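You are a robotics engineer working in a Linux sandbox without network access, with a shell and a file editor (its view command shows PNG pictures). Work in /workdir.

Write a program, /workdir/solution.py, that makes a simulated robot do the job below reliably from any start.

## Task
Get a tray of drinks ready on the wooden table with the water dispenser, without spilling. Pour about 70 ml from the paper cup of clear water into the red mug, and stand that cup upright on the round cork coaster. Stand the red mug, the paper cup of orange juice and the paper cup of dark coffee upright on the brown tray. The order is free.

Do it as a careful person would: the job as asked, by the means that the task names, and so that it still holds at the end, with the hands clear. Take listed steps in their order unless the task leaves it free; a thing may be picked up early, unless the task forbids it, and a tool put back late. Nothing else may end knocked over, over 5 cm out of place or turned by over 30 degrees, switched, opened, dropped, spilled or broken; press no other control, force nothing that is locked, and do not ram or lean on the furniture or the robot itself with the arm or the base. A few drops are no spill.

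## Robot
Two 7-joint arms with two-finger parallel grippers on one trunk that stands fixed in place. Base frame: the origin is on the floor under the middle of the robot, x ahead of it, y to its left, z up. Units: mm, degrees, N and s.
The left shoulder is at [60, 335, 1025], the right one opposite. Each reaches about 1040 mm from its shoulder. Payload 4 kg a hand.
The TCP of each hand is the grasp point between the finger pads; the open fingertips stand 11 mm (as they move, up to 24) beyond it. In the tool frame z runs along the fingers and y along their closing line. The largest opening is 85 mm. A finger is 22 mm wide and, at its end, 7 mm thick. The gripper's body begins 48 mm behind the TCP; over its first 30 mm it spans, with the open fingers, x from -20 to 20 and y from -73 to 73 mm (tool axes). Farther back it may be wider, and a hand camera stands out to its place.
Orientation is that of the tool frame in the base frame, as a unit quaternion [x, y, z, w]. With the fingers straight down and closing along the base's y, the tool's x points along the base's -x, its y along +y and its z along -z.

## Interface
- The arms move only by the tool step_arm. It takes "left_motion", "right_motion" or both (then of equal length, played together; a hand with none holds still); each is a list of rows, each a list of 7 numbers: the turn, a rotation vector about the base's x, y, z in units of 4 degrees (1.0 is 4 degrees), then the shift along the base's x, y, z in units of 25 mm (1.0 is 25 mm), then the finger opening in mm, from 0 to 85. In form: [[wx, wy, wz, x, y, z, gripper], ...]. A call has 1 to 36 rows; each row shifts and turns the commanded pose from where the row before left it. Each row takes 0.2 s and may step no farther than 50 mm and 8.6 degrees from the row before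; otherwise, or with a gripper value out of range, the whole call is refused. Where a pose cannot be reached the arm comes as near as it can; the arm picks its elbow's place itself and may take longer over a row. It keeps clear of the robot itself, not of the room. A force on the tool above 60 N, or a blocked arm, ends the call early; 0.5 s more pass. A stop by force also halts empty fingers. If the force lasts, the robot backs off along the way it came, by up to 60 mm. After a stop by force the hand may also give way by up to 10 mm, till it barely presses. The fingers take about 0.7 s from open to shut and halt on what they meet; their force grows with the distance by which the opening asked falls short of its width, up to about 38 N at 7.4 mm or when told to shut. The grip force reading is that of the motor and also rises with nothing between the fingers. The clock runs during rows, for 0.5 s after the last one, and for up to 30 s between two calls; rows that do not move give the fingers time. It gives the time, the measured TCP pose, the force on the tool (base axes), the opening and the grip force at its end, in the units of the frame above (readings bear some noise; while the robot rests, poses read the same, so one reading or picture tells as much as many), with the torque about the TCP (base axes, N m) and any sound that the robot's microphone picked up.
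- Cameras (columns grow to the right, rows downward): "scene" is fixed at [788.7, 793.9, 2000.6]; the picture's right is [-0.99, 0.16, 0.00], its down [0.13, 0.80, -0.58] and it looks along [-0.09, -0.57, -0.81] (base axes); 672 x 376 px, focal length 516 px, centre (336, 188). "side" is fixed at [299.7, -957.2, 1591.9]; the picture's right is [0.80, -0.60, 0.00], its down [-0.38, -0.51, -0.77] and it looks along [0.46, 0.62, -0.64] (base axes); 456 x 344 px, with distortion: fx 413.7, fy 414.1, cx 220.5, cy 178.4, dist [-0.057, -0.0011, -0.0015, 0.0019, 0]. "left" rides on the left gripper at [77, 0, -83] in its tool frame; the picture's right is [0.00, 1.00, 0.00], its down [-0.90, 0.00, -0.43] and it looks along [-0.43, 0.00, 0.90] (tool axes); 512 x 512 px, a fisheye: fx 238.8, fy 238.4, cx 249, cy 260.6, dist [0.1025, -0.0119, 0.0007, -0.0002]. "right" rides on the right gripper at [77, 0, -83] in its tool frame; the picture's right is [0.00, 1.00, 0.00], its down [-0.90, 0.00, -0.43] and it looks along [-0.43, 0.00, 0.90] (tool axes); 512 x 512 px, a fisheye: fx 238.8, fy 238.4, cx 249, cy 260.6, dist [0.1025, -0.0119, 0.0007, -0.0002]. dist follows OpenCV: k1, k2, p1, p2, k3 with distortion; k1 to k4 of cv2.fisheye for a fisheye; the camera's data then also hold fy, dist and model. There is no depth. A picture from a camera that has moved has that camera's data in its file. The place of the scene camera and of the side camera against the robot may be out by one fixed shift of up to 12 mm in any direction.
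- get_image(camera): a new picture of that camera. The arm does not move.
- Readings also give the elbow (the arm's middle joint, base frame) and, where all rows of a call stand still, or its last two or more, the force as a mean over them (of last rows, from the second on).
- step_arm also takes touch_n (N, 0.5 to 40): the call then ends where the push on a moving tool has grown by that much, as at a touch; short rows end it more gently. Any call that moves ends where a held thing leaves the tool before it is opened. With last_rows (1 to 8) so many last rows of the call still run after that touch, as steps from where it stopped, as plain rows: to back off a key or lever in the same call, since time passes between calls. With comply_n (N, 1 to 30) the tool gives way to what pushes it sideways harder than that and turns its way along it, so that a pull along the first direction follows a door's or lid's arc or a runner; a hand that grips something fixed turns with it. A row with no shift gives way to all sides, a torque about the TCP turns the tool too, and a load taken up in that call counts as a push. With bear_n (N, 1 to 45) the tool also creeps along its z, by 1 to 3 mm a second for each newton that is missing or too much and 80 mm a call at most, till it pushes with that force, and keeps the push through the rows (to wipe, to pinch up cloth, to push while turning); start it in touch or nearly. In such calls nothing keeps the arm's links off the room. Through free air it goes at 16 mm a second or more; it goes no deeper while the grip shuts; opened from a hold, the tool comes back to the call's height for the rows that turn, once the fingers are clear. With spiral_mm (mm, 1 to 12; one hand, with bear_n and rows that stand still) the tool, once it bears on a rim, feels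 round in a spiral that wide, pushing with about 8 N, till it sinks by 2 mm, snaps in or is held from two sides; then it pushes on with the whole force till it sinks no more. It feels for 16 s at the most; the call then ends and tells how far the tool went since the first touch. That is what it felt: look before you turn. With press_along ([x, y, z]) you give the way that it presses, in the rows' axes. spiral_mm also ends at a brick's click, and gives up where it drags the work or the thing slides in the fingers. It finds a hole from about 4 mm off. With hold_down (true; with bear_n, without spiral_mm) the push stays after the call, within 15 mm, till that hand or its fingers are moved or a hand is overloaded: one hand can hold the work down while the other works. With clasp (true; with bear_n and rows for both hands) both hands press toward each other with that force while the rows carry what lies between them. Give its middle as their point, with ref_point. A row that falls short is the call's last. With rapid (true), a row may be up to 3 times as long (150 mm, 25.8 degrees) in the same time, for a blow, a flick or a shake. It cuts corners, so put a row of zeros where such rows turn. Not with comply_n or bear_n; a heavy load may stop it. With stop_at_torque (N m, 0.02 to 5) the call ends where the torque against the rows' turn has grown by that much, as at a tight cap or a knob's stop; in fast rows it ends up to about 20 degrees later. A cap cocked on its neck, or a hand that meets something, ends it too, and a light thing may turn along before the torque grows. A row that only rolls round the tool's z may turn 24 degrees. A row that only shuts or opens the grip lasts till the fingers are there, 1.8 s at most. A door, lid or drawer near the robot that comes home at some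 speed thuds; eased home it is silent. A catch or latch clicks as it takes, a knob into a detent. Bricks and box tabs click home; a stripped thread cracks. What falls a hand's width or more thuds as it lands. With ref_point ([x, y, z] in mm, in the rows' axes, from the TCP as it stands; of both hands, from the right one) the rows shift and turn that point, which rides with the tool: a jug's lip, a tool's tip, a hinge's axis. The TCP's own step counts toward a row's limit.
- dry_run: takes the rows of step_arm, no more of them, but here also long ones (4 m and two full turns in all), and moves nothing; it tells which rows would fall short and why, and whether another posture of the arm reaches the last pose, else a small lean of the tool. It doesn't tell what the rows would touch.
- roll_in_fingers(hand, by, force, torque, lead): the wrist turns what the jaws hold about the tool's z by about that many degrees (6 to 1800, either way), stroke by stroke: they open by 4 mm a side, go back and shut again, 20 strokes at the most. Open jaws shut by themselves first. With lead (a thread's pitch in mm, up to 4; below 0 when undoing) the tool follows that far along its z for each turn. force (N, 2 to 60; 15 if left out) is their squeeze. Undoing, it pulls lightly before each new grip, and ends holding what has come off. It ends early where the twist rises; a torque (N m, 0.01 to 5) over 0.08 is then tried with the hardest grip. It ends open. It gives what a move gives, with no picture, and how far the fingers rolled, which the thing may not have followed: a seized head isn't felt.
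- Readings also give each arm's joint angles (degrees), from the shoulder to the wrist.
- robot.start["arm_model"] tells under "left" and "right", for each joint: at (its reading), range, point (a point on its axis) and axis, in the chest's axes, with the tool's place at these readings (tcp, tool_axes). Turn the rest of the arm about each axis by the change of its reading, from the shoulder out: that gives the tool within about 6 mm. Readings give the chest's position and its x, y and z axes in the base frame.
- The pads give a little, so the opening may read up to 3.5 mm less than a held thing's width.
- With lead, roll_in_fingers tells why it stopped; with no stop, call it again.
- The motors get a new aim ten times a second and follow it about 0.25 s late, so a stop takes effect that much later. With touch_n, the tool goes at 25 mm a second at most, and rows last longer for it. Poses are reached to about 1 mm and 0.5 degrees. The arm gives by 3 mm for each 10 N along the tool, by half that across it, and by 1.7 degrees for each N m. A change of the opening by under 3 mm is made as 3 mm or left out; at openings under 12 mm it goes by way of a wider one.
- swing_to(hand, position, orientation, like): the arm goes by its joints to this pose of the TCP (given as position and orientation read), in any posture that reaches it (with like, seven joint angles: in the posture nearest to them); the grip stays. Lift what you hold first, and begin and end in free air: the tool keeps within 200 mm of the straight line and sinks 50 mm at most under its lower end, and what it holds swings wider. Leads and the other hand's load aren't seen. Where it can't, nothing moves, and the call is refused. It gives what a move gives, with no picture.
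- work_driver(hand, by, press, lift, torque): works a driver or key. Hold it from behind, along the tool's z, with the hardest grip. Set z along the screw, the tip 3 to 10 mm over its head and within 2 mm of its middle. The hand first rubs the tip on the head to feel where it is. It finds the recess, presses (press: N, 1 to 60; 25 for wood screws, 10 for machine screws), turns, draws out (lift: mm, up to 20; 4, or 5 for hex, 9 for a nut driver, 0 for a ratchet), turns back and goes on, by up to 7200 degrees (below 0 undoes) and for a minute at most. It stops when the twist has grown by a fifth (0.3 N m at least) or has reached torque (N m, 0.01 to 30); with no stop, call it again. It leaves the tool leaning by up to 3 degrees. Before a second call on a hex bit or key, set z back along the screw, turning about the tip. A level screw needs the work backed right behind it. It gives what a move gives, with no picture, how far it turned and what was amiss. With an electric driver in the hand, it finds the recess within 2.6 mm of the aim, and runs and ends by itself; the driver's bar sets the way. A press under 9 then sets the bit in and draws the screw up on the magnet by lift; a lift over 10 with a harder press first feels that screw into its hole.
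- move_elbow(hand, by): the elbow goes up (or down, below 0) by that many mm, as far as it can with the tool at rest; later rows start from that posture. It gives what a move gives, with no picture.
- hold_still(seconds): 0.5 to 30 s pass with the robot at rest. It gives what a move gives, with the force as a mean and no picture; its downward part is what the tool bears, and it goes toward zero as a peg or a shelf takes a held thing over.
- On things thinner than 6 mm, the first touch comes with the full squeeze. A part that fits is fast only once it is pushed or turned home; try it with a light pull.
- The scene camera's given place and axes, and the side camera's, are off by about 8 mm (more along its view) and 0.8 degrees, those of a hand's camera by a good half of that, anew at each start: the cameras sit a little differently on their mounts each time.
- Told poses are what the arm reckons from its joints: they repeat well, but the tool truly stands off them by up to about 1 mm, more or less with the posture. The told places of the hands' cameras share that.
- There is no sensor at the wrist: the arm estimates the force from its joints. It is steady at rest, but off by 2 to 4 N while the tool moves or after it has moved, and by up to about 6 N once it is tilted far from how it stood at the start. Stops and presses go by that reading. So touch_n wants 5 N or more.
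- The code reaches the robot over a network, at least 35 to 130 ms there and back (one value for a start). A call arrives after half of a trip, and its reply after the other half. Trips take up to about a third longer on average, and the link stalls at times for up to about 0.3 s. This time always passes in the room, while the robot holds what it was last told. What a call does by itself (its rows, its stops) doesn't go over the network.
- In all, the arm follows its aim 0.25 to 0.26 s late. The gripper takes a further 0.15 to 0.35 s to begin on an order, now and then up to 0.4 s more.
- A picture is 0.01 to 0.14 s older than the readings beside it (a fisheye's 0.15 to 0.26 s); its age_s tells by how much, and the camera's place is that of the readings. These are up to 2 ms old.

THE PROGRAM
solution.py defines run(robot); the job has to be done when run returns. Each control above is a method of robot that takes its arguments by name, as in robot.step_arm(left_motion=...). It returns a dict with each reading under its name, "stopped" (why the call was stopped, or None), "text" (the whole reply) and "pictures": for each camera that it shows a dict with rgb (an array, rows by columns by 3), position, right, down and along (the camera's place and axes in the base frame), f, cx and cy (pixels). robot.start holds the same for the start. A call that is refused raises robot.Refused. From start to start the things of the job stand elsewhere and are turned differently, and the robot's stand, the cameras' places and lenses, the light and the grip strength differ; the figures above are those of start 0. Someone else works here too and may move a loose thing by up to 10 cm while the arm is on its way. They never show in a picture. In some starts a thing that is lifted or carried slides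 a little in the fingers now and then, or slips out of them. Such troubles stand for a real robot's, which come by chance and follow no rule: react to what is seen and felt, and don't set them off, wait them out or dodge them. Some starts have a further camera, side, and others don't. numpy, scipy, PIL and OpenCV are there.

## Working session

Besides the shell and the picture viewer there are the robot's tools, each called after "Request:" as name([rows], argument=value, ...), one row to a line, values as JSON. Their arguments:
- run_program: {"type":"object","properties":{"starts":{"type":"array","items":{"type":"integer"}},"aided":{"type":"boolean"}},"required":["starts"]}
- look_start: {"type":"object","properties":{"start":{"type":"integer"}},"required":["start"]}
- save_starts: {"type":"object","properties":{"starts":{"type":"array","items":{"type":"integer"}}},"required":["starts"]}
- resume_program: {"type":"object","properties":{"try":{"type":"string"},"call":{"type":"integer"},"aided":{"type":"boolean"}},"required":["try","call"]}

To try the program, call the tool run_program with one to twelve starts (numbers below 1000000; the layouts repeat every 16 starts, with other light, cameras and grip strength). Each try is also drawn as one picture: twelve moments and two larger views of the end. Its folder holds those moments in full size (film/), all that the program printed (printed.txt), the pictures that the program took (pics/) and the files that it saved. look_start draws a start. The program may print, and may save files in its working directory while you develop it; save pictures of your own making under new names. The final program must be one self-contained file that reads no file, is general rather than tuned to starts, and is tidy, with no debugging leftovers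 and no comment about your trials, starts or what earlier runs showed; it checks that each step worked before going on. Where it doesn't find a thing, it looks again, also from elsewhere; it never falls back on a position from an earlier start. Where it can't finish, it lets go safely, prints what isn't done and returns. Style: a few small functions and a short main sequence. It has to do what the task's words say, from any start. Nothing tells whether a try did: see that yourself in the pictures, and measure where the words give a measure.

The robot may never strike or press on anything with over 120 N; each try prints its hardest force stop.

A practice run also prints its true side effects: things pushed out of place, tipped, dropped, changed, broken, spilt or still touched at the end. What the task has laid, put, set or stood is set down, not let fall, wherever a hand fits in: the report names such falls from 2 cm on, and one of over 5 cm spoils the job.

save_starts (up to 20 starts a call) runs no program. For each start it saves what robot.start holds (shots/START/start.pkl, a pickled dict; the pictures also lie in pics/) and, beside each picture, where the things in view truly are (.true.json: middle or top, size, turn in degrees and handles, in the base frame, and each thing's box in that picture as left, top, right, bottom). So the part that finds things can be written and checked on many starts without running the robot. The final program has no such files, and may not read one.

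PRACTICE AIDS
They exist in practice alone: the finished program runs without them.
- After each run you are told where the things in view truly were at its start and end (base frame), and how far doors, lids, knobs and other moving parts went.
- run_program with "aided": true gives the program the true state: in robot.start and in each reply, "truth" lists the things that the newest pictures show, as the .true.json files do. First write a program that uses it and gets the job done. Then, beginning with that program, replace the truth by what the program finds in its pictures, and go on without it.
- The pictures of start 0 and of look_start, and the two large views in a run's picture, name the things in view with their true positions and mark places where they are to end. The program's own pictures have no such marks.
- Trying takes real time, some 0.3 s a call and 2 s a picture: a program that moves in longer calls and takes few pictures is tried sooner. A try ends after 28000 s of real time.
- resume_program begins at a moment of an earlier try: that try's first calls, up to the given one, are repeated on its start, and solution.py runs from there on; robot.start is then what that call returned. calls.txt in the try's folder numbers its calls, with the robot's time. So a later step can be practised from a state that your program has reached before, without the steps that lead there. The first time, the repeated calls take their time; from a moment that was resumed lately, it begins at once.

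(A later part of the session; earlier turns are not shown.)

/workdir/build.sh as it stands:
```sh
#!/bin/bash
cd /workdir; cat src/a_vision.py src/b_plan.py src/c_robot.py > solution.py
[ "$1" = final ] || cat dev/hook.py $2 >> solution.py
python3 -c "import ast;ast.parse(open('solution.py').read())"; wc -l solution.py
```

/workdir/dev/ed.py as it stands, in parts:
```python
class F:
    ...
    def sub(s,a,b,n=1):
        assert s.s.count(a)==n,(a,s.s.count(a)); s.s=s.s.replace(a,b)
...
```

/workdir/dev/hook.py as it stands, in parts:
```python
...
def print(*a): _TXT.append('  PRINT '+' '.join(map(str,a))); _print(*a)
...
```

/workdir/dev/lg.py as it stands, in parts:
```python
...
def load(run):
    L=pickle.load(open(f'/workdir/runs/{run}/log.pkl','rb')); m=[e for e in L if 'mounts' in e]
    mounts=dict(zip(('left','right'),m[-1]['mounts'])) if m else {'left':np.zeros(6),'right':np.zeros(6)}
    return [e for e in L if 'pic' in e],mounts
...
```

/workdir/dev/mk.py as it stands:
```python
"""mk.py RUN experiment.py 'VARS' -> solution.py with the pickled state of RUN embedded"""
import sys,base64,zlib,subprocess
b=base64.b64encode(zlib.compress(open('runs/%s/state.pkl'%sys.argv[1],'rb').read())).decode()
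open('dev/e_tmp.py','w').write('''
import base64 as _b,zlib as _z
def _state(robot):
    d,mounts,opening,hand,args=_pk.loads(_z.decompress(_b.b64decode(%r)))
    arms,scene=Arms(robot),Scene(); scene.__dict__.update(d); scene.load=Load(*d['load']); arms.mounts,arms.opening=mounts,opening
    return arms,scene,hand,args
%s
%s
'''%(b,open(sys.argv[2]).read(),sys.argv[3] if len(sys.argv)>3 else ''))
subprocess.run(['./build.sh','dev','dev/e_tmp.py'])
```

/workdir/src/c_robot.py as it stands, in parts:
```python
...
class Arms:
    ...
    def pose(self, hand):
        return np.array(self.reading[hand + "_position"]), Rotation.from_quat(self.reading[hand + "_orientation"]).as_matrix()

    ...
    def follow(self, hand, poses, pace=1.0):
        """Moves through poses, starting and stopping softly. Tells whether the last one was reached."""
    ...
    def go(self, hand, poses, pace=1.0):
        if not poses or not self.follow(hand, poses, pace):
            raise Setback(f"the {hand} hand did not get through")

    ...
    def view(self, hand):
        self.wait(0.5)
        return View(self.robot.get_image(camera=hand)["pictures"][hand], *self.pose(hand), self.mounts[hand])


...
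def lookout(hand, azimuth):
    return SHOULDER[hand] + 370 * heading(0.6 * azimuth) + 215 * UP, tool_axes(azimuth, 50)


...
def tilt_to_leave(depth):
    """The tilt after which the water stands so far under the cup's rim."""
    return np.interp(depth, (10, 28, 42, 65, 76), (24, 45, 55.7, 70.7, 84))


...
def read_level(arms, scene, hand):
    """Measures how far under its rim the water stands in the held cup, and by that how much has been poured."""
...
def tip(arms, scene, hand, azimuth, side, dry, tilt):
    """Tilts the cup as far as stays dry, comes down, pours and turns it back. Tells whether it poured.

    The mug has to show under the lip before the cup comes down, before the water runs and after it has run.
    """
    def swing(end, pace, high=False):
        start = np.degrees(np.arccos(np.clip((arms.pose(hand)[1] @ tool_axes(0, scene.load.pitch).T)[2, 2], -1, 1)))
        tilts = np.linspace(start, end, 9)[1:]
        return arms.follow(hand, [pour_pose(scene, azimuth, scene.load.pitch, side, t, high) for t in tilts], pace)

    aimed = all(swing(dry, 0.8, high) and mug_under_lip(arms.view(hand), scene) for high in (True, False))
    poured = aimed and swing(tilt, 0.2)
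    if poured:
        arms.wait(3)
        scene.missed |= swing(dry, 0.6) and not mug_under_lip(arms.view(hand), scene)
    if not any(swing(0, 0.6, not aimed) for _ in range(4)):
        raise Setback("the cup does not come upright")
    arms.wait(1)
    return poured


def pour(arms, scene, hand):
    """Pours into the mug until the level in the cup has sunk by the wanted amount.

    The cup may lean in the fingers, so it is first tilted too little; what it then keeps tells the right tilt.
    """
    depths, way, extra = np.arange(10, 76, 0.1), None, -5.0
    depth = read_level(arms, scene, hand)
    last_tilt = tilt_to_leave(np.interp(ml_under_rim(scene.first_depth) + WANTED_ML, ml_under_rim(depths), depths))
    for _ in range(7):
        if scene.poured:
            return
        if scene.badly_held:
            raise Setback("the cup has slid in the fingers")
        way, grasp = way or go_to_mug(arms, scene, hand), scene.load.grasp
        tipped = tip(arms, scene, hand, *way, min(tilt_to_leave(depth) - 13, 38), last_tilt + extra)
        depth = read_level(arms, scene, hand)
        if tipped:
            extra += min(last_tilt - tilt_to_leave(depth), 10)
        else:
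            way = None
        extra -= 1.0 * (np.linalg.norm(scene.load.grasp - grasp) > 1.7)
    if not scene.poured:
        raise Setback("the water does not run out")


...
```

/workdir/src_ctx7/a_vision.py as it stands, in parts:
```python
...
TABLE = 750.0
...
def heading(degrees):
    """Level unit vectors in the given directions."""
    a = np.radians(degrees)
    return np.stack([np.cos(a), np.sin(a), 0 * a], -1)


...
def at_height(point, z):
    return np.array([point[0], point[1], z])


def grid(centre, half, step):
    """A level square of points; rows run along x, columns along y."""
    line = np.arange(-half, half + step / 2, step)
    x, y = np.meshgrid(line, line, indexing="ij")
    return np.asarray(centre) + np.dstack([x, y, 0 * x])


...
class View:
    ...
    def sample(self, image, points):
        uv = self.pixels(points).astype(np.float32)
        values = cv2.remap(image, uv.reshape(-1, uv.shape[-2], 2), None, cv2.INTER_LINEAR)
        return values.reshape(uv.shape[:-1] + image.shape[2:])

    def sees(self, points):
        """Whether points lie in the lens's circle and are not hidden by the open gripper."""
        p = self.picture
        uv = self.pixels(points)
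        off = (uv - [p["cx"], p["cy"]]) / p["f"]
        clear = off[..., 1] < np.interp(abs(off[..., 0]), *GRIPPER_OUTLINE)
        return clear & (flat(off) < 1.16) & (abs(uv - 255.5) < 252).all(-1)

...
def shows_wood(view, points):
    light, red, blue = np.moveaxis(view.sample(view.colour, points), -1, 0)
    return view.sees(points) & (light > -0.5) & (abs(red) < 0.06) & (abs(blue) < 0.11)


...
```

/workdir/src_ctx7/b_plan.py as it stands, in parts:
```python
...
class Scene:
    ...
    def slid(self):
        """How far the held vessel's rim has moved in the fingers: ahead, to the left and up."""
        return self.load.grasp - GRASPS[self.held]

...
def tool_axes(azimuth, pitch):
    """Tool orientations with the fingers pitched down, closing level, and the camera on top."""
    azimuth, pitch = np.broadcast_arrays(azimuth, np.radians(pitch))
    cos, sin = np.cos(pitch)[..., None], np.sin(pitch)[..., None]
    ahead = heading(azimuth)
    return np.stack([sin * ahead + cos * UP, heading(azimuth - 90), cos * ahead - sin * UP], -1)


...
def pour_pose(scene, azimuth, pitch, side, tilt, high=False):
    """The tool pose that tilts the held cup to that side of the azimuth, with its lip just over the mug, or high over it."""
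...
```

View /workdir/dev/v.png

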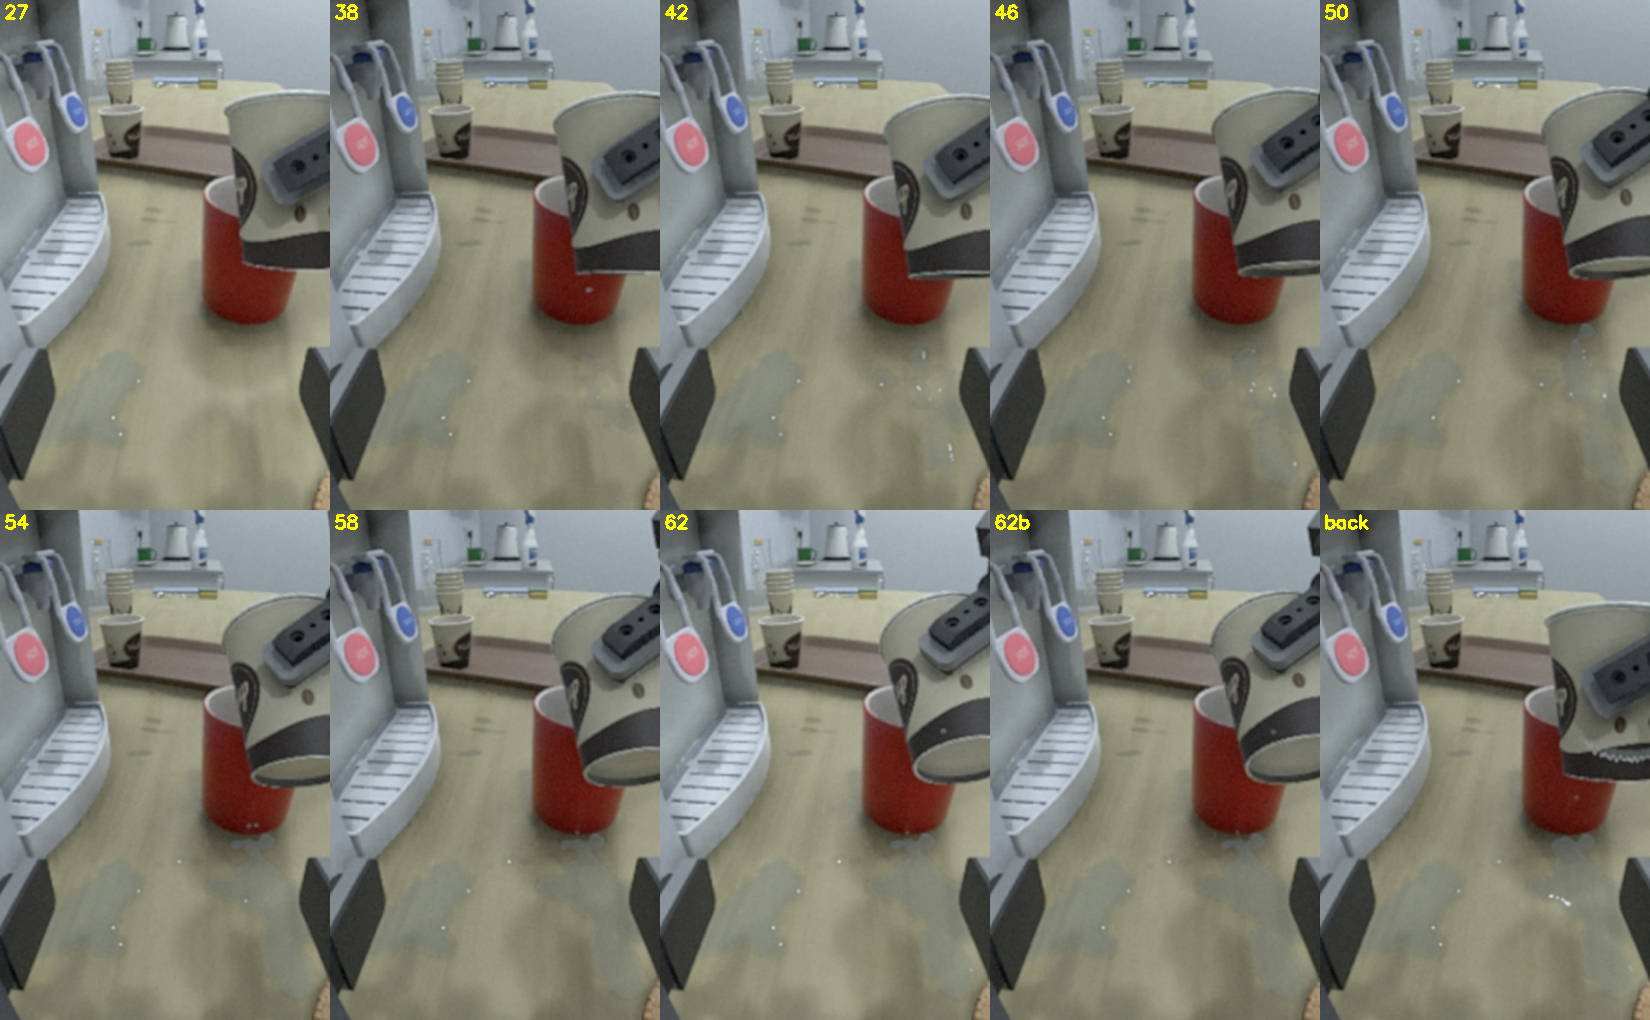

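```bash
cd /workdir; cat > dev/e_pour.py <<'E'
def _run(robot):
    arms,scene,hand,(az,side,dry,tilt)=_state(robot); other='left' if hand=='right' else 'right'
    def swing(end,pace,high=False):
        start=np.degrees(np.arccos(np.clip((arms.pose(hand)[1]@tool_axes(0,scene.load.pitch).T)[2,2],-1,1)))
        return arms.follow(hand,[pour_pose(scene,az,scene.load.pitch,side,t,high) for t in np.linspace(start,end,9)[1:]],pace)
    if other=='left': arms.go(other,[lookout(other,20)]); arms.go(other,[(np.array([770.,-10,930]),tool_axes(-80,25))],.6); arms.go(other,[(np.array([775.,-30,860]),tool_axes(-85,15))],.4)
    else: arms.go(other,[lookout(other,-20)]); arms.go(other,[(np.array([740.,-250,930]),tool_axes(70,25))],.6); arms.go(other,[(np.array([750.,-225,860]),tool_axes(75,15))],.4)
    G=grid(at_height(scene.at['mug']-110*heading(az+side),TABLE),90,1.5)
    def shot():
        v=arms.view(other); c=cv2.GaussianBlur(v.sample(v.colour,G),(0,0),1.5); return c[...,2]-c[...,1],v.sees(G)&shows_wood(v,G)
    a,ok=shot(); out=[]
    for end,pace,wait,back in STEPS:
        swing(dry,.8); r=swing(end,pace)
        if wait: arms.wait(wait)
        swing(dry,back); swing(0,.6); arms.wait(1); d=read_level(arms,scene,hand); b,_=shot(); D=b-a; D-=np.median(D[ok])
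        out.append('%s%s depth %.1f (static %.1f) ml %.0f wet %.0f cm2 slid %s'%((end,pace,wait,back),'' if r else ' STOP',d,tilt_to_leave(d),scene.poured_ml,((D>.035)&ok).sum()*.0225,scene.slid.round()))
    print('\n'.join(out))
E
python3 dev/mk.py 058_start47018 dev/e_pour.py 'STEPS=[(55.5,.2,3,.6),(61,.2,3,.6)]'
```

```text
1376 solution.py
```

Request:
resume_program(try="058_start47018", call=107, aided=true)

```text
start 47018: the program ran to its end; ended at 240 s after 29 calls; force stops 0; side effects: cup is still touched; picture: runs/060_start47018/film.png
truly, at the start (base frame, mm): paper cup middle [783.0, 83.0, 790.0], turned -59.0 degrees; mug middle [732.0, -224.0, 797.0], turned -86.0 degrees; coaster top [653.0, -16.0, 756.0], turned 162.0 degrees; tray top [817.0, -563.0, 754.0], turned -20.0 degrees; paper cup middle [663.0, 290.0, 790.0], turned 136.0 degrees; paper cup middle [947.0, 182.0, 790.0], turned 122.0 degrees
truly, at the end (base frame, mm): paper cup middle [726.0, -157.0, 915.0], turned -108.0 degrees; mug middle [732.0, -224.0, 797.0], turned -86.0 degrees; coaster top [653.0, -16.0, 756.0], turned 162.0 degrees; tray top [817.0, -563.0, 754.0], turned -20.0 degrees; paper cup middle [907.0, -554.0, 794.0], turned 75.0 degrees; paper cup middle [947.0, 182.0, 790.0], turned 122.0 degrees; coaster middle [653.0, -16.0, 753.0], turned 162.0 degrees; hot tap lever middle [893.0, -185.0, 913.0], turned to -0.0 degrees (shut 0.0, open 13.0); cold tap lever middle [893.0, -279.0, 913.0], turned to -0.0 degrees (shut 0.0, open 13.0); drip grille middle [897.0, -232.0, 776.0], turned -90.0 degrees; drip tray middle [896.0, -232.0, 767.0], turned -90.0 degrees; water dispenser middle [1006.0, -232.0, 933.0], turned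 -90.0 degrees; dispenser power switch middle [977.0, -375.0, 990.0], turned to -12.0 degrees (shut -12.0, open 12.0); dispenser heat switch middle [1019.0, -375.0, 990.0], turned to -12.0 degrees (shut -12.0, open 12.0); mug middle [1100.0, 232.0, 797.0], turned -90.0 degrees; folding chair middle [492.0, -59.0, 356.0], turned -90.0 degrees
truly, parts that move: hot tap lever turns from 0 (shut) to 13 (open) degrees: -0 at the start, -0 to -0 on the way, -0 at the end; cold tap lever turns from 0 (shut) to 13 (open) degrees: -0 at the start, -0 to -0 on the way, -0 at the end; dispenser power switch turns from -12 (shut) to 12 (open) degrees: -12 at the start, -12 to -12 on the way, -12 at the end; dispenser heat switch turns from -12 (shut) to 12 (open) degrees: -12 at the start, -12 to -12 on the way, -12 at the end
(55.5, 0.2, 3, 0.6) depth 41.6 (static 55.4) ml 51 wet 19 cm2 slid [ 2. -0.  0.]
(61, 0.2, 3, 0.6) depth 52.0 (static 62.2) ml 76 wet 20 cm2 slid [ 3. -0.  0.]
```

```bash
cd /workdir && python3 dev/mk.py 058_start47018 dev/e_pour.py 'STEPS=[(55.5,1,3,.6),(61,1,3,.6)]'
```

```text
1376 solution.py
```

Request:
resume_program(try="058_start47018", call=107, aided=true)

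```text
start 47018: the program ran to its end; ended at 229 s after 29 calls; force stops 0; side effects: cup is still touched; picture: runs/061_start47018/film.png
truly, at the start (base frame, mm): paper cup middle [783.0, 83.0, 790.0], turned -59.0 degrees; mug middle [732.0, -224.0, 797.0], turned -86.0 degrees; coaster top [653.0, -16.0, 756.0], turned 162.0 degrees; tray top [817.0, -563.0, 754.0], turned -20.0 degrees; paper cup middle [663.0, 290.0, 790.0], turned 136.0 degrees; paper cup middle [947.0, 182.0, 790.0], turned 122.0 degrees
truly, at the end (base frame, mm): paper cup middle [726.0, -157.0, 915.0], turned -108.0 degrees; mug middle [732.0, -224.0, 797.0], turned -86.0 degrees; coaster top [653.0, -16.0, 756.0], turned 162.0 degrees; tray top [817.0, -563.0, 754.0], turned -20.0 degrees; paper cup middle [907.0, -554.0, 794.0], turned 75.0 degrees; paper cup middle [947.0, 182.0, 790.0], turned 122.0 degrees; coaster middle [653.0, -16.0, 753.0], turned 162.0 degrees; hot tap lever middle [893.0, -185.0, 913.0], turned to -0.0 degrees (shut 0.0, open 13.0); cold tap lever middle [893.0, -279.0, 913.0], turned to -0.0 degrees (shut 0.0, open 13.0); drip grille middle [897.0, -232.0, 776.0], turned -90.0 degrees; drip tray middle [896.0, -232.0, 767.0], turned -90.0 degrees; water dispenser middle [1006.0, -232.0, 933.0], turned -90.0 degrees; dispenser power switch middle [977.0, -375.0, 990.0], turned to -12.0 degrees (shut -12.0, open 12.0); dispenser heat switch middle [1019.0, -375.0, 990.0], turned to -12.0 degrees (shut -12.0, open 12.0); mug middle [1100.0, 232.0, 797.0], turned -90.0 degrees; folding chair middle [492.0, -59.0, 356.0], turned -90.0 degrees
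truly, parts that move: hot tap lever turns from 0 (shut) to 13 (open) degrees: -0 at the start, -0 to -0 on the way, -0 at the end; cold tap lever turns from 0 (shut) to 13 (open) degrees: -0 at the start, -0 to -0 on the way, -0 at the end; dispenser power switch turns from -12 (shut) to 12 (open) degrees: -12 at the start, -12 to -12 on the way, -12 at the end; dispenser heat switch turns from -12 (shut) to 12 (open) degrees: -12 at the start, -12 to -12 on the way, -12 at the end
(55.5, 1, 3, 0.6) depth 42.8 (static 56.2) ml 54 wet 2 cm2 slid [ 2. -0.  1.]
(61, 1, 3, 0.6) depth 52.0 (static 62.2) ml 76 wet 2 cm2 slid [ 3. -0.  0.]
```

```bash
cd /workdir && python3 dev/mk.py 058_start1120 dev/e_pour.py 'STEPS=[(58,1,3,.6),(63,1,3,.6)]'
```

```text
1376 solution.py
```

Request:
resume_program(try="058_start1120", call=107, aided=true)

```text
start 1120: the program ran to its end; ended at 233 s after 29 calls; force stops 0; side effects: cup is still touched; picture: runs/062_start1120/film.png
truly, at the start (base frame, mm): paper cup middle [908.0, 17.0, 790.0], turned -60.0 degrees; mug middle [780.0, -55.0, 797.0], turned 4.0 degrees; coaster top [729.0, 84.0, 756.0], turned -154.0 degrees; tray top [844.0, -590.0, 754.0], turned -29.0 degrees; paper cup middle [691.0, 304.0, 790.0], turned -19.0 degrees; paper cup middle [932.0, 214.0, 790.0], turned 147.0 degrees
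truly, at the end (base frame, mm): paper cup middle [751.0, -105.0, 915.0], turned -9.0 degrees; mug middle [780.0, -55.0, 797.0], turned 4.0 degrees; coaster top [729.0, 84.0, 756.0], turned -154.0 degrees; tray top [844.0, -590.0, 754.0], turned -29.0 degrees; paper cup middle [932.0, -599.0, 794.0], turned -89.0 degrees; paper cup middle [932.0, 214.0, 790.0], turned 147.0 degrees; hot tap lever middle [943.0, -185.0, 913.0], turned to -0.0 degrees (shut 0.0, open 13.0); cold tap lever middle [943.0, -279.0, 913.0], turned to -0.0 degrees (shut 0.0, open 13.0); drip grille middle [947.0, -232.0, 776.0], turned -90.0 degrees; drip tray middle [946.0, -232.0, 767.0], turned -90.0 degrees; coaster middle [729.0, 84.0, 753.0], turned -154.0 degrees; water dispenser middle [1056.0, -232.0, 933.0], turned -90.0 degrees; dispenser power switch middle [1027.0, -375.0, 990.0], turned to -12.0 degrees (shut -12.0, open 12.0); dispenser heat switch middle [1069.0, -375.0, 990.0], turned to -12.0 degrees (shut -12.0, open 12.0); serving tray middle [844.0, -590.0, 761.0], turned -29.0 degrees; folding chair middle [542.0, -59.0, 356.0], turned -90.0 degrees
truly, parts that move: cold tap lever turns from 0 (shut) to 13 (open) degrees: -0 at the start, -0 to -0 on the way, -0 at the end; dispenser power switch turns from -12 (shut) to 12 (open) degrees: -12 at the start, -12 to -12 on the way, -12 at the end; dispenser heat switch turns from -12 (shut) to 12 (open) degrees: -12 at the start, -12 to -12 on the way, -12 at the end; hot tap lever turns from 0 (shut) to 13 (open) degrees: -0 at the start, -0 to -0 on the way, -0 at the end
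(58, 1, 3, 0.6) depth 46.1 (static 58.4) ml 53 wet 2 cm2 slid [-0. -0. -0.]
(63, 1, 3, 0.6) depth 51.8 (static 62.1) ml 67 wet 3 cm2 slid [-0. -0. -0.]
```

```bash
cd /workdir && cat > dev/wv.py <<'E'
import pickle,cv2,sys,glob,numpy as np
R=[]
for run in sys.argv[1:]:
    run=glob.glob('runs/%s*'%run)[0]
    A=[e for e in pickle.load(open(run+'/log.pkl','rb')) if 'pic' in e]; L=[e for e in A if e['cam']==A[0]['cam']]; O=[e for e in A if e['cam']!=A[0]['cam']]
    T=[]
    for e,box in ((L[0],np.s_[100:400,130:380]),(L[-1],np.s_[100:400,130:380]),(O[-1],np.s_[100:400,6:506])):
        im=np.asarray(e['pic']['rgb'])[box][:,:,::-1]; im=cv2.resize((255*(im/255.)**.8*1.2).clip(0,255).astype(np.uint8),None,fx=1.3,fy=1.3,interpolation=cv2.INTER_CUBIC); cv2.putText(im,run[5:8],(4,18),0,.6,(0,255,255),2); T.append(im)
    R.append(np.hstack(T))
cv2.imwrite('dev/v.png',np.vstack(R))
E
python3 dev/wv.py 060 061 062
```

```text
(no output)
```

View /workdir/dev/v.png

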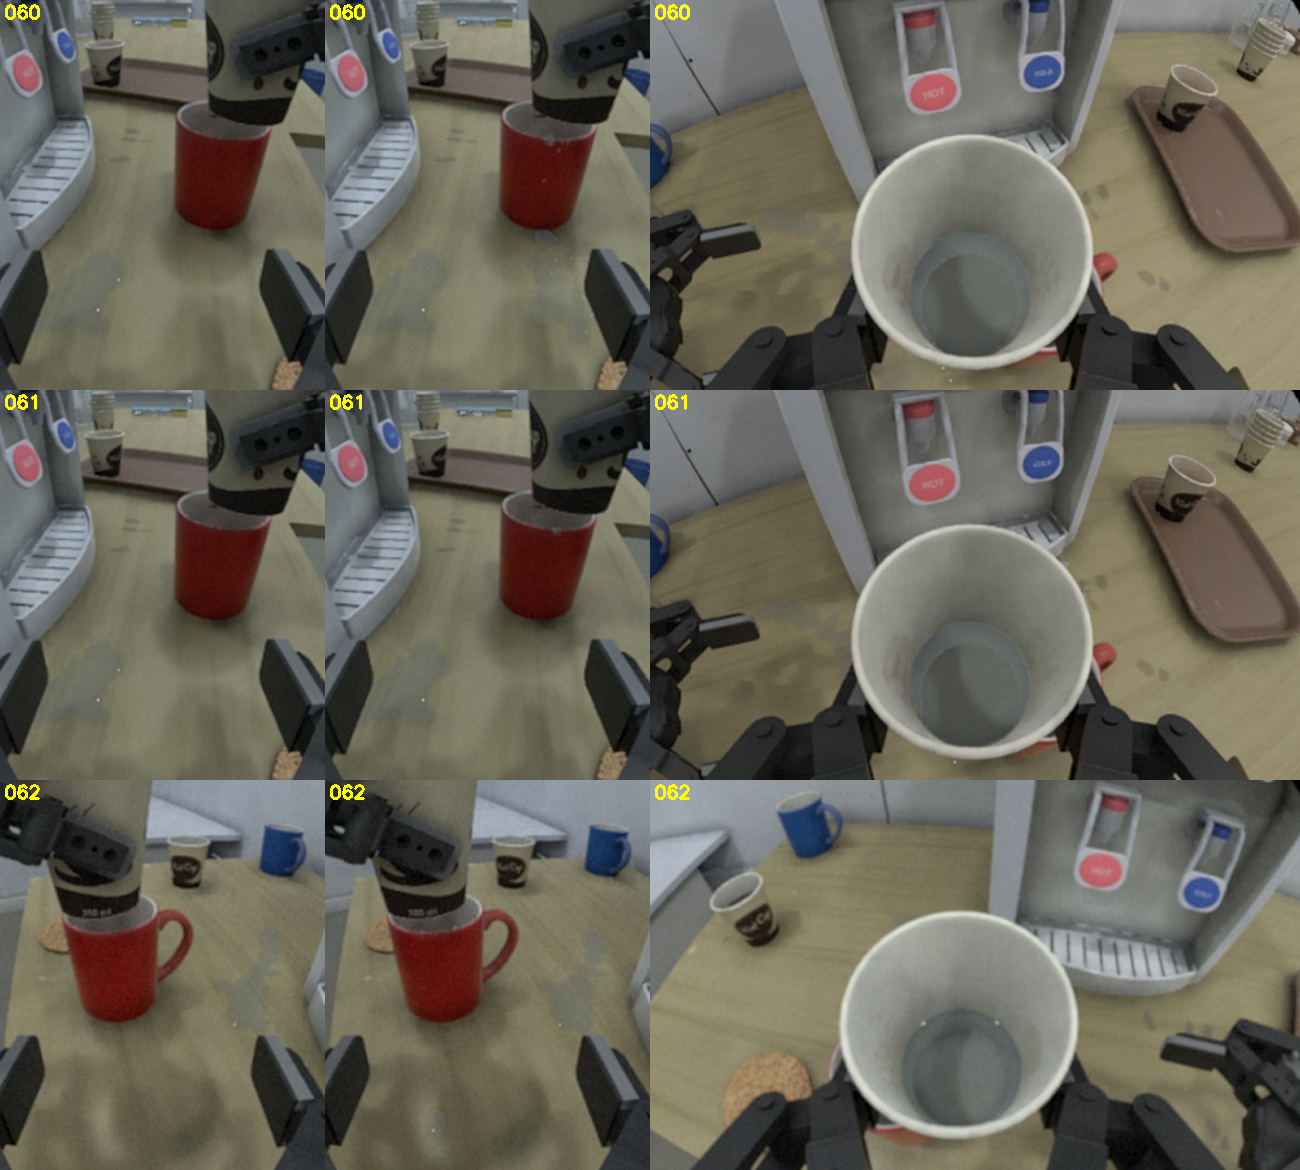

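```bash
cd /workdir && python3 - <<'E'
import sys; sys.path.insert(0,'dev')
from ed import F
s=open('src/c_robot.py').read()
if 'swing(tilt, 0.2)' in s:
    with F('c_robot.py') as f:
        f.sub('swing(tilt, 0.2)','swing(tilt, 1)')
        f.sub('''    The mug has to show under the lip before the cup comes down, before the water runs and after it has run.
''','''    It pours briskly, since a trickle would run down the cup's outside and drip beside the mug.
    The mug has to show under the lip before the cup comes down, before the water runs and after it has run.
''')
        f.sub('extra += min(last_tilt - tilt_to_leave(depth), 10)','extra += np.clip(last_tilt - tilt_to_leave(depth), 2, 10)')
E
./build.sh final && cp solution.py dev/final_v3.py && diff dev/final_v2.py solution.py
```

```text
1299 solution.py
1187a1188
>     It pours briskly, since a trickle would run down the cup's outside and drip beside the mug.
1196c1197
<     poured = aimed and swing(tilt, 0.2)
---
>     poured = aimed and swing(tilt, 1)
1223c1224
<             extra += min(last_tilt - tilt_to_leave(depth), 10)
---
>             extra += np.clip(last_tilt - tilt_to_leave(depth), 2, 10)
```

Request:
run_program(starts=[3200,3201,3202,3203,3204,3205,3206,3207,3208,3209,3210,3211])

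```text
start 3200: the program ran to its end; ended at 482 s after 332 calls; force stops 0; side effects: none; picture: runs/063_start3200/film.png
truly, at the start (base frame, mm): paper cup middle [908.0, 17.0, 790.0], turned -60.0 degrees; mug middle [780.0, -55.0, 797.0], turned 4.0 degrees; coaster top [729.0, 84.0, 756.0], turned -154.0 degrees; tray top [844.0, -590.0, 754.0], turned -29.0 degrees; paper cup middle [691.0, 304.0, 790.0], turned -19.0 degrees; paper cup middle [932.0, 214.0, 790.0], turned 147.0 degrees
truly, at the end (base frame, mm): paper cup middle [727.0, 82.0, 796.0], turned -40.0 degrees; mug middle [806.0, -527.0, 801.0], turned -27.0 degrees; coaster top [729.0, 84.0, 756.0], turned -154.0 degrees; tray top [844.0, -590.0, 754.0], turned -29.0 degrees; paper cup middle [935.0, -601.0, 794.0], turned -89.0 degrees; paper cup middle [827.0, -623.0, 794.0], turned 86.0 degrees
truly, parts that move: cold tap lever turns from 0 (shut) to 13 (open) degrees: -0 at the start, -0 to -0 on the way, -0 at the end; dispenser power switch turns from -12 (shut) to 12 (open) degrees: -12 at the start, -12 to -12 on the way, -12 at the end; dispenser heat switch turns from -12 (shut) to 12 (open) degrees: -12 at the start, -12 to -12 on the way, -12 at the end; hot tap lever turns from 0 (shut) to 13 (open) degrees: -0 at the start, -0 to -0 on the way, -0 at the end
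Poured 69 ml of 70 ml.

start 3201: the program ran to its end; ended at 438 s after 279 calls; force stops 0; side effects: none; picture: runs/063_start3201/film.png
truly, at the start (base frame, mm): paper cup middle [757.0, 93.0, 790.0], turned -167.0 degrees; mug middle [602.0, 2.0, 797.0], turned -24.0 degrees; coaster top [594.0, 133.0, 756.0], turned 7.0 degrees; tray top [670.0, -320.0, 754.0], turned -90.0 degrees; paper cup middle [713.0, 276.0, 790.0], turned -5.0 degrees; paper cup middle [908.0, 175.0, 790.0], turned 52.0 degrees; coaster middle [594.0, 133.0, 753.0], turned 7.0 degrees
truly, at the end (base frame, mm): paper cup middle [589.0, 139.0, 796.0], turned 163.0 degrees; mug middle [652.0, -322.0, 801.0], turned -4.0 degrees; coaster top [595.0, 132.0, 756.0], turned 7.0 degrees; tray top [670.0, -320.0, 754.0], turned -90.0 degrees; paper cup middle [707.0, -403.0, 794.0], turned -55.0 degrees; paper cup middle [707.0, -240.0, 794.0], turned 22.0 degrees
truly, parts that move: hot tap lever turns from 0 (shut) to 13 (open) degrees: -0 at the start, -0 to -0 on the way, -0 at the end; cold tap lever turns from 0 (shut) to 13 (open) degrees: -0 at the start, -0 to -0 on the way, -0 at the end; dispenser power switch turns from -12 (shut) to 12 (open) degrees: -12 at the start, -12 to -12 on the way, -12 at the end; dispenser heat switch turns from -12 (shut) to 12 (open) degrees: -12 at the start, -12 to -12 on the way, -12 at the end
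Poured 69 ml of 70 ml.

start 3202: the program ran to its end; ended at 545 s after 354 calls; force stops 0; side effects: none; picture: runs/063_start3202/film.png
truly, at the start (base frame, mm): paper cup middle [443.0, -398.0, 790.0], turned 45.0 degrees; mug middle [430.0, -581.0, 797.0], turned 156.0 degrees; coaster top [402.0, -258.0, 756.0], turned 155.0 degrees; tray top [299.0, -930.0, 754.0], turned -50.0 degrees; paper cup middle [655.0, -144.0, 790.0], turned 178.0 degrees; paper cup middle [559.0, -274.0, 790.0], turned 119.0 degrees; hot tap lever middle [543.0, -585.0, 913.0], turned to -0.0 degrees (shut 0.0, open 13.0); mug middle [750.0, -168.0, 797.0], turned -90.0 degrees; cold tap lever middle [543.0, -679.0, 913.0], turned to -0.0 degrees (shut 0.0, open 13.0); coaster middle [402.0, -258.0, 753.0], turned 155.0 degrees
truly, at the end (base frame, mm): paper cup middle [403.0, -258.0, 796.0], turned 44.0 degrees; mug middle [217.0, -873.0, 801.0], turned 95.0 degrees; coaster top [402.0, -258.0, 756.0], turned 155.0 degrees; tray top [299.0, -930.0, 754.0], turned -50.0 degrees; paper cup middle [328.0, -907.0, 794.0], turned 88.0 degrees; paper cup middle [326.0, -1017.0, 794.0], turned 69.0 degrees; serving tray middle [299.0, -930.0, 761.0], turned -50.0 degrees; cold tap lever middle [543.0, -679.0, 913.0], turned to -0.0 degrees (shut 0.0, open 13.0); dispenser power switch middle [627.0, -775.0, 990.0], turned to -12.0 degrees (shut -12.0, open 12.0); dispenser heat switch middle [669.0, -775.0, 990.0], turned to -12.0 degrees (shut -12.0, open 12.0); hot tap lever middle [543.0, -585.0, 913.0], turned to -0.0 degrees (shut 0.0, open 13.0)
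truly, parts that move: hot tap lever turns from 0 (shut) to 13 (open) degrees: -0 at the start, -0 to -0 on the way, -0 at the end; cold tap lever turns from 0 (shut) to 13 (open) degrees: -0 at the start, -0 to -0 on the way, -0 at the end; dispenser power switch turns from -12 (shut) to 12 (open) degrees: -12 at the start, -12 to -12 on the way, -12 at the end; upper desk drawer slides from 0 (shut) to 270 (open) mm: 0 at the start, 0 to 0 on the way, 0 at the end; dispenser heat switch turns from -12 (shut) to 12 (open) degrees: -12 at the start, -12 to -12 on the way, -12 at the end
Poured 67 ml of 70 ml.

start 3203: the program ran to its end; ended at 445 s after 281 calls; force stops 0; side effects: none; picture: runs/063_start3203/film.png
truly, at the start (base frame, mm): paper cup middle [795.0, 164.0, 790.0], turned -27.0 degrees; mug middle [663.0, -146.0, 797.0], turned 61.0 degrees; coaster top [668.0, 163.0, 756.0], turned -155.0 degrees; tray top [717.0, -424.0, 754.0], turned 78.0 degrees; paper cup middle [846.0, 395.0, 790.0], turned 29.0 degrees; paper cup middle [965.0, 259.0, 790.0], turned -6.0 degrees
truly, at the end (base frame, mm): paper cup middle [665.0, 159.0, 796.0], turned -17.0 degrees; mug middle [739.0, -493.0, 801.0], turned 81.0 degrees; coaster top [669.0, 163.0, 756.0], turned -155.0 degrees; tray top [717.0, -424.0, 754.0], turned 78.0 degrees; paper cup middle [771.0, -353.0, 794.0], turned -1.0 degrees; paper cup middle [684.0, -418.0, 794.0], turned -46.0 degrees
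truly, parts that move: dispenser power switch turns from -12 (shut) to 12 (open) degrees: -12 at the start, -12 to -12 on the way, -12 at the end; dispenser heat switch turns from -12 (shut) to 12 (open) degrees: -12 at the start, -12 to -12 on the way, -12 at the end; cold tap lever turns from 0 (shut) to 13 (open) degrees: -0 at the start, -0 to -0 on the way, -0 at the end; hot tap lever turns from 0 (shut) to 13 (open) degrees: -0 at the start, -0 to -0 on the way, -0 at the end
Poured 72 ml of 70 ml.

start 3204: the program ran to its end; ended at 431 s after 280 calls; force stops 0; side effects: none; picture: runs/063_start3204/film.png
truly, at the start (base frame, mm): paper cup middle [874.0, 125.0, 790.0], turned -24.0 degrees; mug middle [653.0, 78.0, 797.0], turned 161.0 degrees; coaster top [835.0, 284.0, 756.0], turned -153.0 degrees; tray top [720.0, -270.0, 754.0], turned -90.0 degrees; paper cup middle [698.0, 324.0, 790.0], turned -19.0 degrees; paper cup middle [989.0, 209.0, 790.0], turned -88.0 degrees
truly, at the end (base frame, mm): paper cup middle [834.0, 284.0, 796.0], turned -4.0 degrees; mug middle [668.0, -261.0, 801.0], turned 155.0 degrees; coaster top [835.0, 284.0, 756.0], turned -153.0 degrees; tray top [720.0, -270.0, 754.0], turned -90.0 degrees; paper cup middle [756.0, -189.0, 794.0], turned -59.0 degrees; paper cup middle [754.0, -352.0, 794.0], turned -138.0 degrees
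truly, parts that move: hot tap lever turns from 0 (shut) to 13 (open) degrees: -0 at the start, -0 to -0 on the way, -0 at the end; cold tap lever turns from 0 (shut) to 13 (open) degrees: -0 at the start, -0 to -0 on the way, -0 at the end; dispenser power switch turns from -12 (shut) to 12 (open) degrees: -12 at the start, -12 to -12 on the way, -12 at the end; dispenser heat switch turns from -12 (shut) to 12 (open) degrees: -12 at the start, -12 to -12 on the way, -12 at the end
Poured 68 ml of 70 ml.

start 3205: the program ran to its end; ended at 433 s after 280 calls; force stops 0; side effects: none; picture: runs/063_start3205/film.png
truly, at the start (base frame, mm): paper cup middle [865.0, 33.0, 790.0], turned 14.0 degrees; mug middle [705.0, -113.0, 797.0], turned 175.0 degrees; coaster top [692.0, 21.0, 756.0], turned -41.0 degrees; tray top [720.0, -370.0, 754.0], turned -90.0 degrees; paper cup middle [789.0, 231.0, 790.0], turned -149.0 degrees; paper cup middle [938.0, 194.0, 790.0], turned -123.0 degrees; serving tray middle [720.0, -370.0, 761.0], turned -90.0 degrees; coaster middle [692.0, 21.0, 753.0], turned -41.0 degrees
truly, at the end (base frame, mm): paper cup middle [690.0, 22.0, 796.0], turned 5.0 degrees; mug middle [669.0, -362.0, 801.0], turned 145.0 degrees; coaster top [692.0, 21.0, 756.0], turned -41.0 degrees; tray top [720.0, -370.0, 754.0], turned -90.0 degrees; paper cup middle [750.0, -453.0, 794.0], turned 162.0 degrees; paper cup middle [756.0, -288.0, 794.0], turned -152.0 degrees
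truly, parts that move: cold tap lever turns from 0 (shut) to 13 (open) degrees: -0 at the start, -0 to -0 on the way, -0 at the end; dispenser power switch turns from -12 (shut) to 12 (open) degrees: -12 at the start, -12 to -12 on the way, -12 at the end; dispenser heat switch turns from -12 (shut) to 12 (open) degrees: -12 at the start, -12 to -12 on the way, -12 at the end; hot tap lever turns from 0 (shut) to 13 (open) degrees: -0 at the start, -0 to -0 on the way, -0 at the end
Poured 68 ml of 70 ml.

start 3206: the program ran to its end; ended at 1205 s after 819 calls; force stops 0; side effects: mug tipped; spilled 59 ml or g; something was spilt; picture: runs/063_start3206/film.png
truly, at the start (base frame, mm): paper cup middle [779.0, 168.0, 790.0], turned -13.0 degrees; mug middle [973.0, 45.0, 797.0], turned 75.0 degrees; coaster top [660.0, -25.0, 756.0], turned 90.0 degrees; tray top [669.0, -496.0, 754.0], turned 61.0 degrees; paper cup middle [733.0, 287.0, 790.0], turned 98.0 degrees; paper cup middle [964.0, 238.0, 790.0], turned -149.0 degrees
truly, at the end (base frame, mm): paper cup middle [666.0, -16.0, 802.0], turned 6.0 degrees; mug middle [651.0, -94.0, 782.0], turned 85.0 degrees; coaster top [660.0, -24.0, 756.0], turned 91.0 degrees; tray top [669.0, -496.0, 754.0], turned 61.0 degrees; paper cup middle [740.0, -442.0, 794.0], turned 68.0 degrees; paper cup middle [637.0, -479.0, 794.0], turned 172.0 degrees
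truly, parts that move: dispenser power switch turns from -12 (shut) to 12 (open) degrees: -12 at the start, -12 to -12 on the way, -12 at the end; cold tap lever turns from 0 (shut) to 13 (open) degrees: -0 at the start, -0 to -0 on the way, -0 at the end; dispenser heat switch turns from -12 (shut) to 12 (open) degrees: -12 at the start, -12 to -12 on the way, -12 at the end; hot tap lever turns from 0 (shut) to 13 (open) degrees: -0 at the start, -0 to -0 on the way, -0 at the end
Setback: the mug has left the fingers
Setback: the water is not between the fingers
Setback: the water is not where it was
Setback: the water is not between the fingers
Setback: the water is not between the fingers
Setback: the water is not between the fingers
Setback: the water is not where it was
Setback: the water is not between the fingers
Setback: the water is not where it was
Poured 68 ml of 70 ml.
Not done: the water does not stand ready on the coaster.
Not done: the mug does not stand ready on the tray.

start 3207: the program ran to its end; ended at 511 s after 334 calls; force stops 0; side effects: none; picture: runs/063_start3207/film.png
truly, at the start (base frame, mm): paper cup middle [801.0, 165.0, 790.0], turned -91.0 degrees; mug middle [708.0, -35.0, 797.0], turned -79.0 degrees; coaster top [685.0, 205.0, 756.0], turned -100.0 degrees; tray top [844.0, -504.0, 754.0], turned 0.0 degrees; paper cup middle [681.0, 321.0, 790.0], turned 82.0 degrees; paper cup middle [969.0, 185.0, 790.0], turned 27.0 degrees
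truly, at the end (base frame, mm): paper cup middle [685.0, 205.0, 796.0], turned -81.0 degrees; mug middle [744.0, -543.0, 801.0], turned -168.0 degrees; coaster top [685.0, 205.0, 756.0], turned -100.0 degrees; tray top [844.0, -504.0, 754.0], turned 0.0 degrees; paper cup middle [924.0, -540.0, 794.0], turned 22.0 degrees; paper cup middle [844.0, -469.0, 794.0], turned -23.0 degrees
truly, parts that move: dispenser power switch turns from -12 (shut) to 12 (open) degrees: -12 at the start, -12 to -12 on the way, -12 at the end; cold tap lever turns from 0 (shut) to 13 (open) degrees: -0 at the start, -0 to -0 on the way, -0 at the end; dispenser heat switch turns from -12 (shut) to 12 (open) degrees: -12 at the start, -12 to -12 on the way, -12 at the end; hot tap lever turns from 0 (shut) to 13 (open) degrees: -0 at the start, -0 to -0 on the way, -0 at the end
Poured 66 ml of 70 ml.

start 3208: the program ran to its end; ended at 436 s after 280 calls; force stops 0; side effects: none; picture: runs/063_start3208/film.png
truly, at the start (base frame, mm): paper cup middle [795.0, 82.0, 790.0], turned 153.0 degrees; mug middle [661.0, -110.0, 797.0], turned 173.0 degrees; coaster top [596.0, 15.0, 756.0], turned -88.0 degrees; tray top [611.0, -493.0, 754.0], turned 46.0 degrees; paper cup middle [649.0, 294.0, 790.0], turned 20.0 degrees; paper cup middle [907.0, 143.0, 790.0], turned 49.0 degrees; coaster middle [596.0, 15.0, 753.0], turned -88.0 degrees
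truly, at the end (base frame, mm): paper cup middle [597.0, 14.0, 796.0], turned 153.0 degrees; mug middle [563.0, -581.0, 801.0], turned -166.0 degrees; coaster top [596.0, 15.0, 756.0], turned -88.0 degrees; tray top [611.0, -493.0, 754.0], turned 46.0 degrees; paper cup middle [693.0, -461.0, 794.0], turned -39.0 degrees; paper cup middle [584.0, -469.0, 794.0], turned 9.0 degrees
truly, parts that move: dispenser power switch turns from -12 (shut) to 12 (open) degrees: -12 at the start, -12 to -12 on the way, -12 at the end; cold tap lever turns from 0 (shut) to 13 (open) degrees: -0 at the start, -0 to -0 on the way, -0 at the end; dispenser heat switch turns from -12 (shut) to 12 (open) degrees: -12 at the start, -12 to -12 on the way, -12 at the end; hot tap lever turns from 0 (shut) to 13 (open) degrees: -0 at the start, -0 to -0 on the way, -0 at the end
Poured 69 ml of 70 ml.

start 3209: the program ran to its end; ended at 453 s after 281 calls; force stops 0; side effects: none; picture: runs/063_start3209/film.png
truly, at the start (base frame, mm): paper cup middle [805.0, 66.0, 790.0], turned 95.0 degrees; mug middle [601.0, -61.0, 797.0], turned 62.0 degrees; coaster top [648.0, 143.0, 756.0], turned 37.0 degrees; tray top [678.0, -522.0, 754.0], turned -57.0 degrees; paper cup middle [673.0, 320.0, 790.0], turned 64.0 degrees; paper cup middle [859.0, 162.0, 790.0], turned 3.0 degrees; coaster middle [648.0, 143.0, 753.0], turned 37.0 degrees
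truly, at the end (base frame, mm): paper cup middle [648.0, 142.0, 796.0], turned 124.0 degrees; mug middle [682.0, -439.0, 801.0], turned -18.0 degrees; coaster top [648.0, 143.0, 756.0], turned 37.0 degrees; tray top [678.0, -522.0, 754.0], turned -57.0 degrees; paper cup middle [754.0, -576.0, 794.0], turned -5.0 degrees; paper cup middle [648.0, -541.0, 794.0], turned -38.0 degrees
truly, parts that move: dispenser power switch turns from -12 (shut) to 12 (open) degrees: -12 at the start, -12 to -12 on the way, -12 at the end; cold tap lever turns from 0 (shut) to 13 (open) degrees: -0 at the start, -0 to -0 on the way, -0 at the end; dispenser heat switch turns from -12 (shut) to 12 (open) degrees: -12 at the start, -12 to -12 on the way, -12 at the end; hot tap lever turns from 0 (shut) to 13 (open) degrees: -0 at the start, -0 to -0 on the way, -0 at the end
Poured 70 ml of 70 ml.

start 3210: the program ran to its end; ended at 472 s after 328 calls; force stops 0; side effects: none; picture: runs/063_start3210/film.png
truly, at the start (base frame, mm): paper cup middle [783.0, 83.0, 790.0], turned -59.0 degrees; mug middle [732.0, -224.0, 797.0], turned -86.0 degrees; coaster top [653.0, -16.0, 756.0], turned 162.0 degrees; tray top [817.0, -563.0, 754.0], turned -20.0 degrees; paper cup middle [663.0, 290.0, 790.0], turned 136.0 degrees; paper cup middle [947.0, 182.0, 790.0], turned 122.0 degrees
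truly, at the end (base frame, mm): paper cup middle [654.0, -13.0, 796.0], turned -57.0 degrees; mug middle [770.0, -506.0, 801.0], turned -16.0 degrees; coaster top [653.0, -16.0, 756.0], turned 162.0 degrees; tray top [817.0, -563.0, 754.0], turned -20.0 degrees; paper cup middle [907.0, -557.0, 794.0], turned 75.0 degrees; paper cup middle [805.0, -597.0, 794.0], turned 63.0 degrees
truly, parts that move: cold tap lever turns from 0 (shut) to 13 (open) degrees: -0 at the start, -0 to -0 on the way, -0 at the end; dispenser power switch turns from -12 (shut) to 12 (open) degrees: -12 at the start, -12 to -12 on the way, -12 at the end; dispenser heat switch turns from -12 (shut) to 12 (open) degrees: -12 at the start, -12 to -12 on the way, -12 at the end; hot tap lever turns from 0 (shut) to 13 (open) degrees: -0 at the start, -0 to -0 on the way, -0 at the end
Poured 66 ml of 70 ml.

start 3211: the program ran to its end; ended at 436 s after 282 calls; force stops 0; side effects: none; picture: runs/063_start3211/film.png
truly, at the start (base frame, mm): paper cup middle [791.0, 142.0, 790.0], turned -131.0 degrees; mug middle [780.0, 2.0, 797.0], turned -90.0 degrees; coaster top [658.0, 47.0, 756.0], turned -143.0 degrees; tray top [690.0, -329.0, 754.0], turned -84.0 degrees; paper cup middle [741.0, 384.0, 790.0], turned 112.0 degrees; paper cup middle [929.0, 201.0, 790.0], turned 39.0 degrees
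truly, at the end (base frame, mm): paper cup middle [659.0, 47.0, 796.0], turned -140.0 degrees; mug middle [737.0, -425.0, 801.0], turned -80.0 degrees; coaster top [658.0, 47.0, 756.0], turned -143.0 degrees; tray top [690.0, -329.0, 754.0], turned -84.0 degrees; paper cup middle [718.0, -248.0, 794.0], turned 72.0 degrees; paper cup middle [656.0, -333.0, 794.0], turned 31.0 degrees
truly, parts that move: hot tap lever turns from 0 (shut) to 13 (open) degrees: -0 at the start, -0 to -0 on the way, -0 at the end; cold tap lever turns from 0 (shut) to 13 (open) degrees: -0 at the start, -0 to -0 on the way, -0 at the end; dispenser power switch turns from -12 (shut) to 12 (open) degrees: -12 at the start, -12 to -12 on the way, -12 at the end; dispenser heat switch turns from -12 (shut) to 12 (open) degrees: -12 at the start, -12 to -12 on the way, -12 at the end
Poured 66 ml of 70 ml.
```

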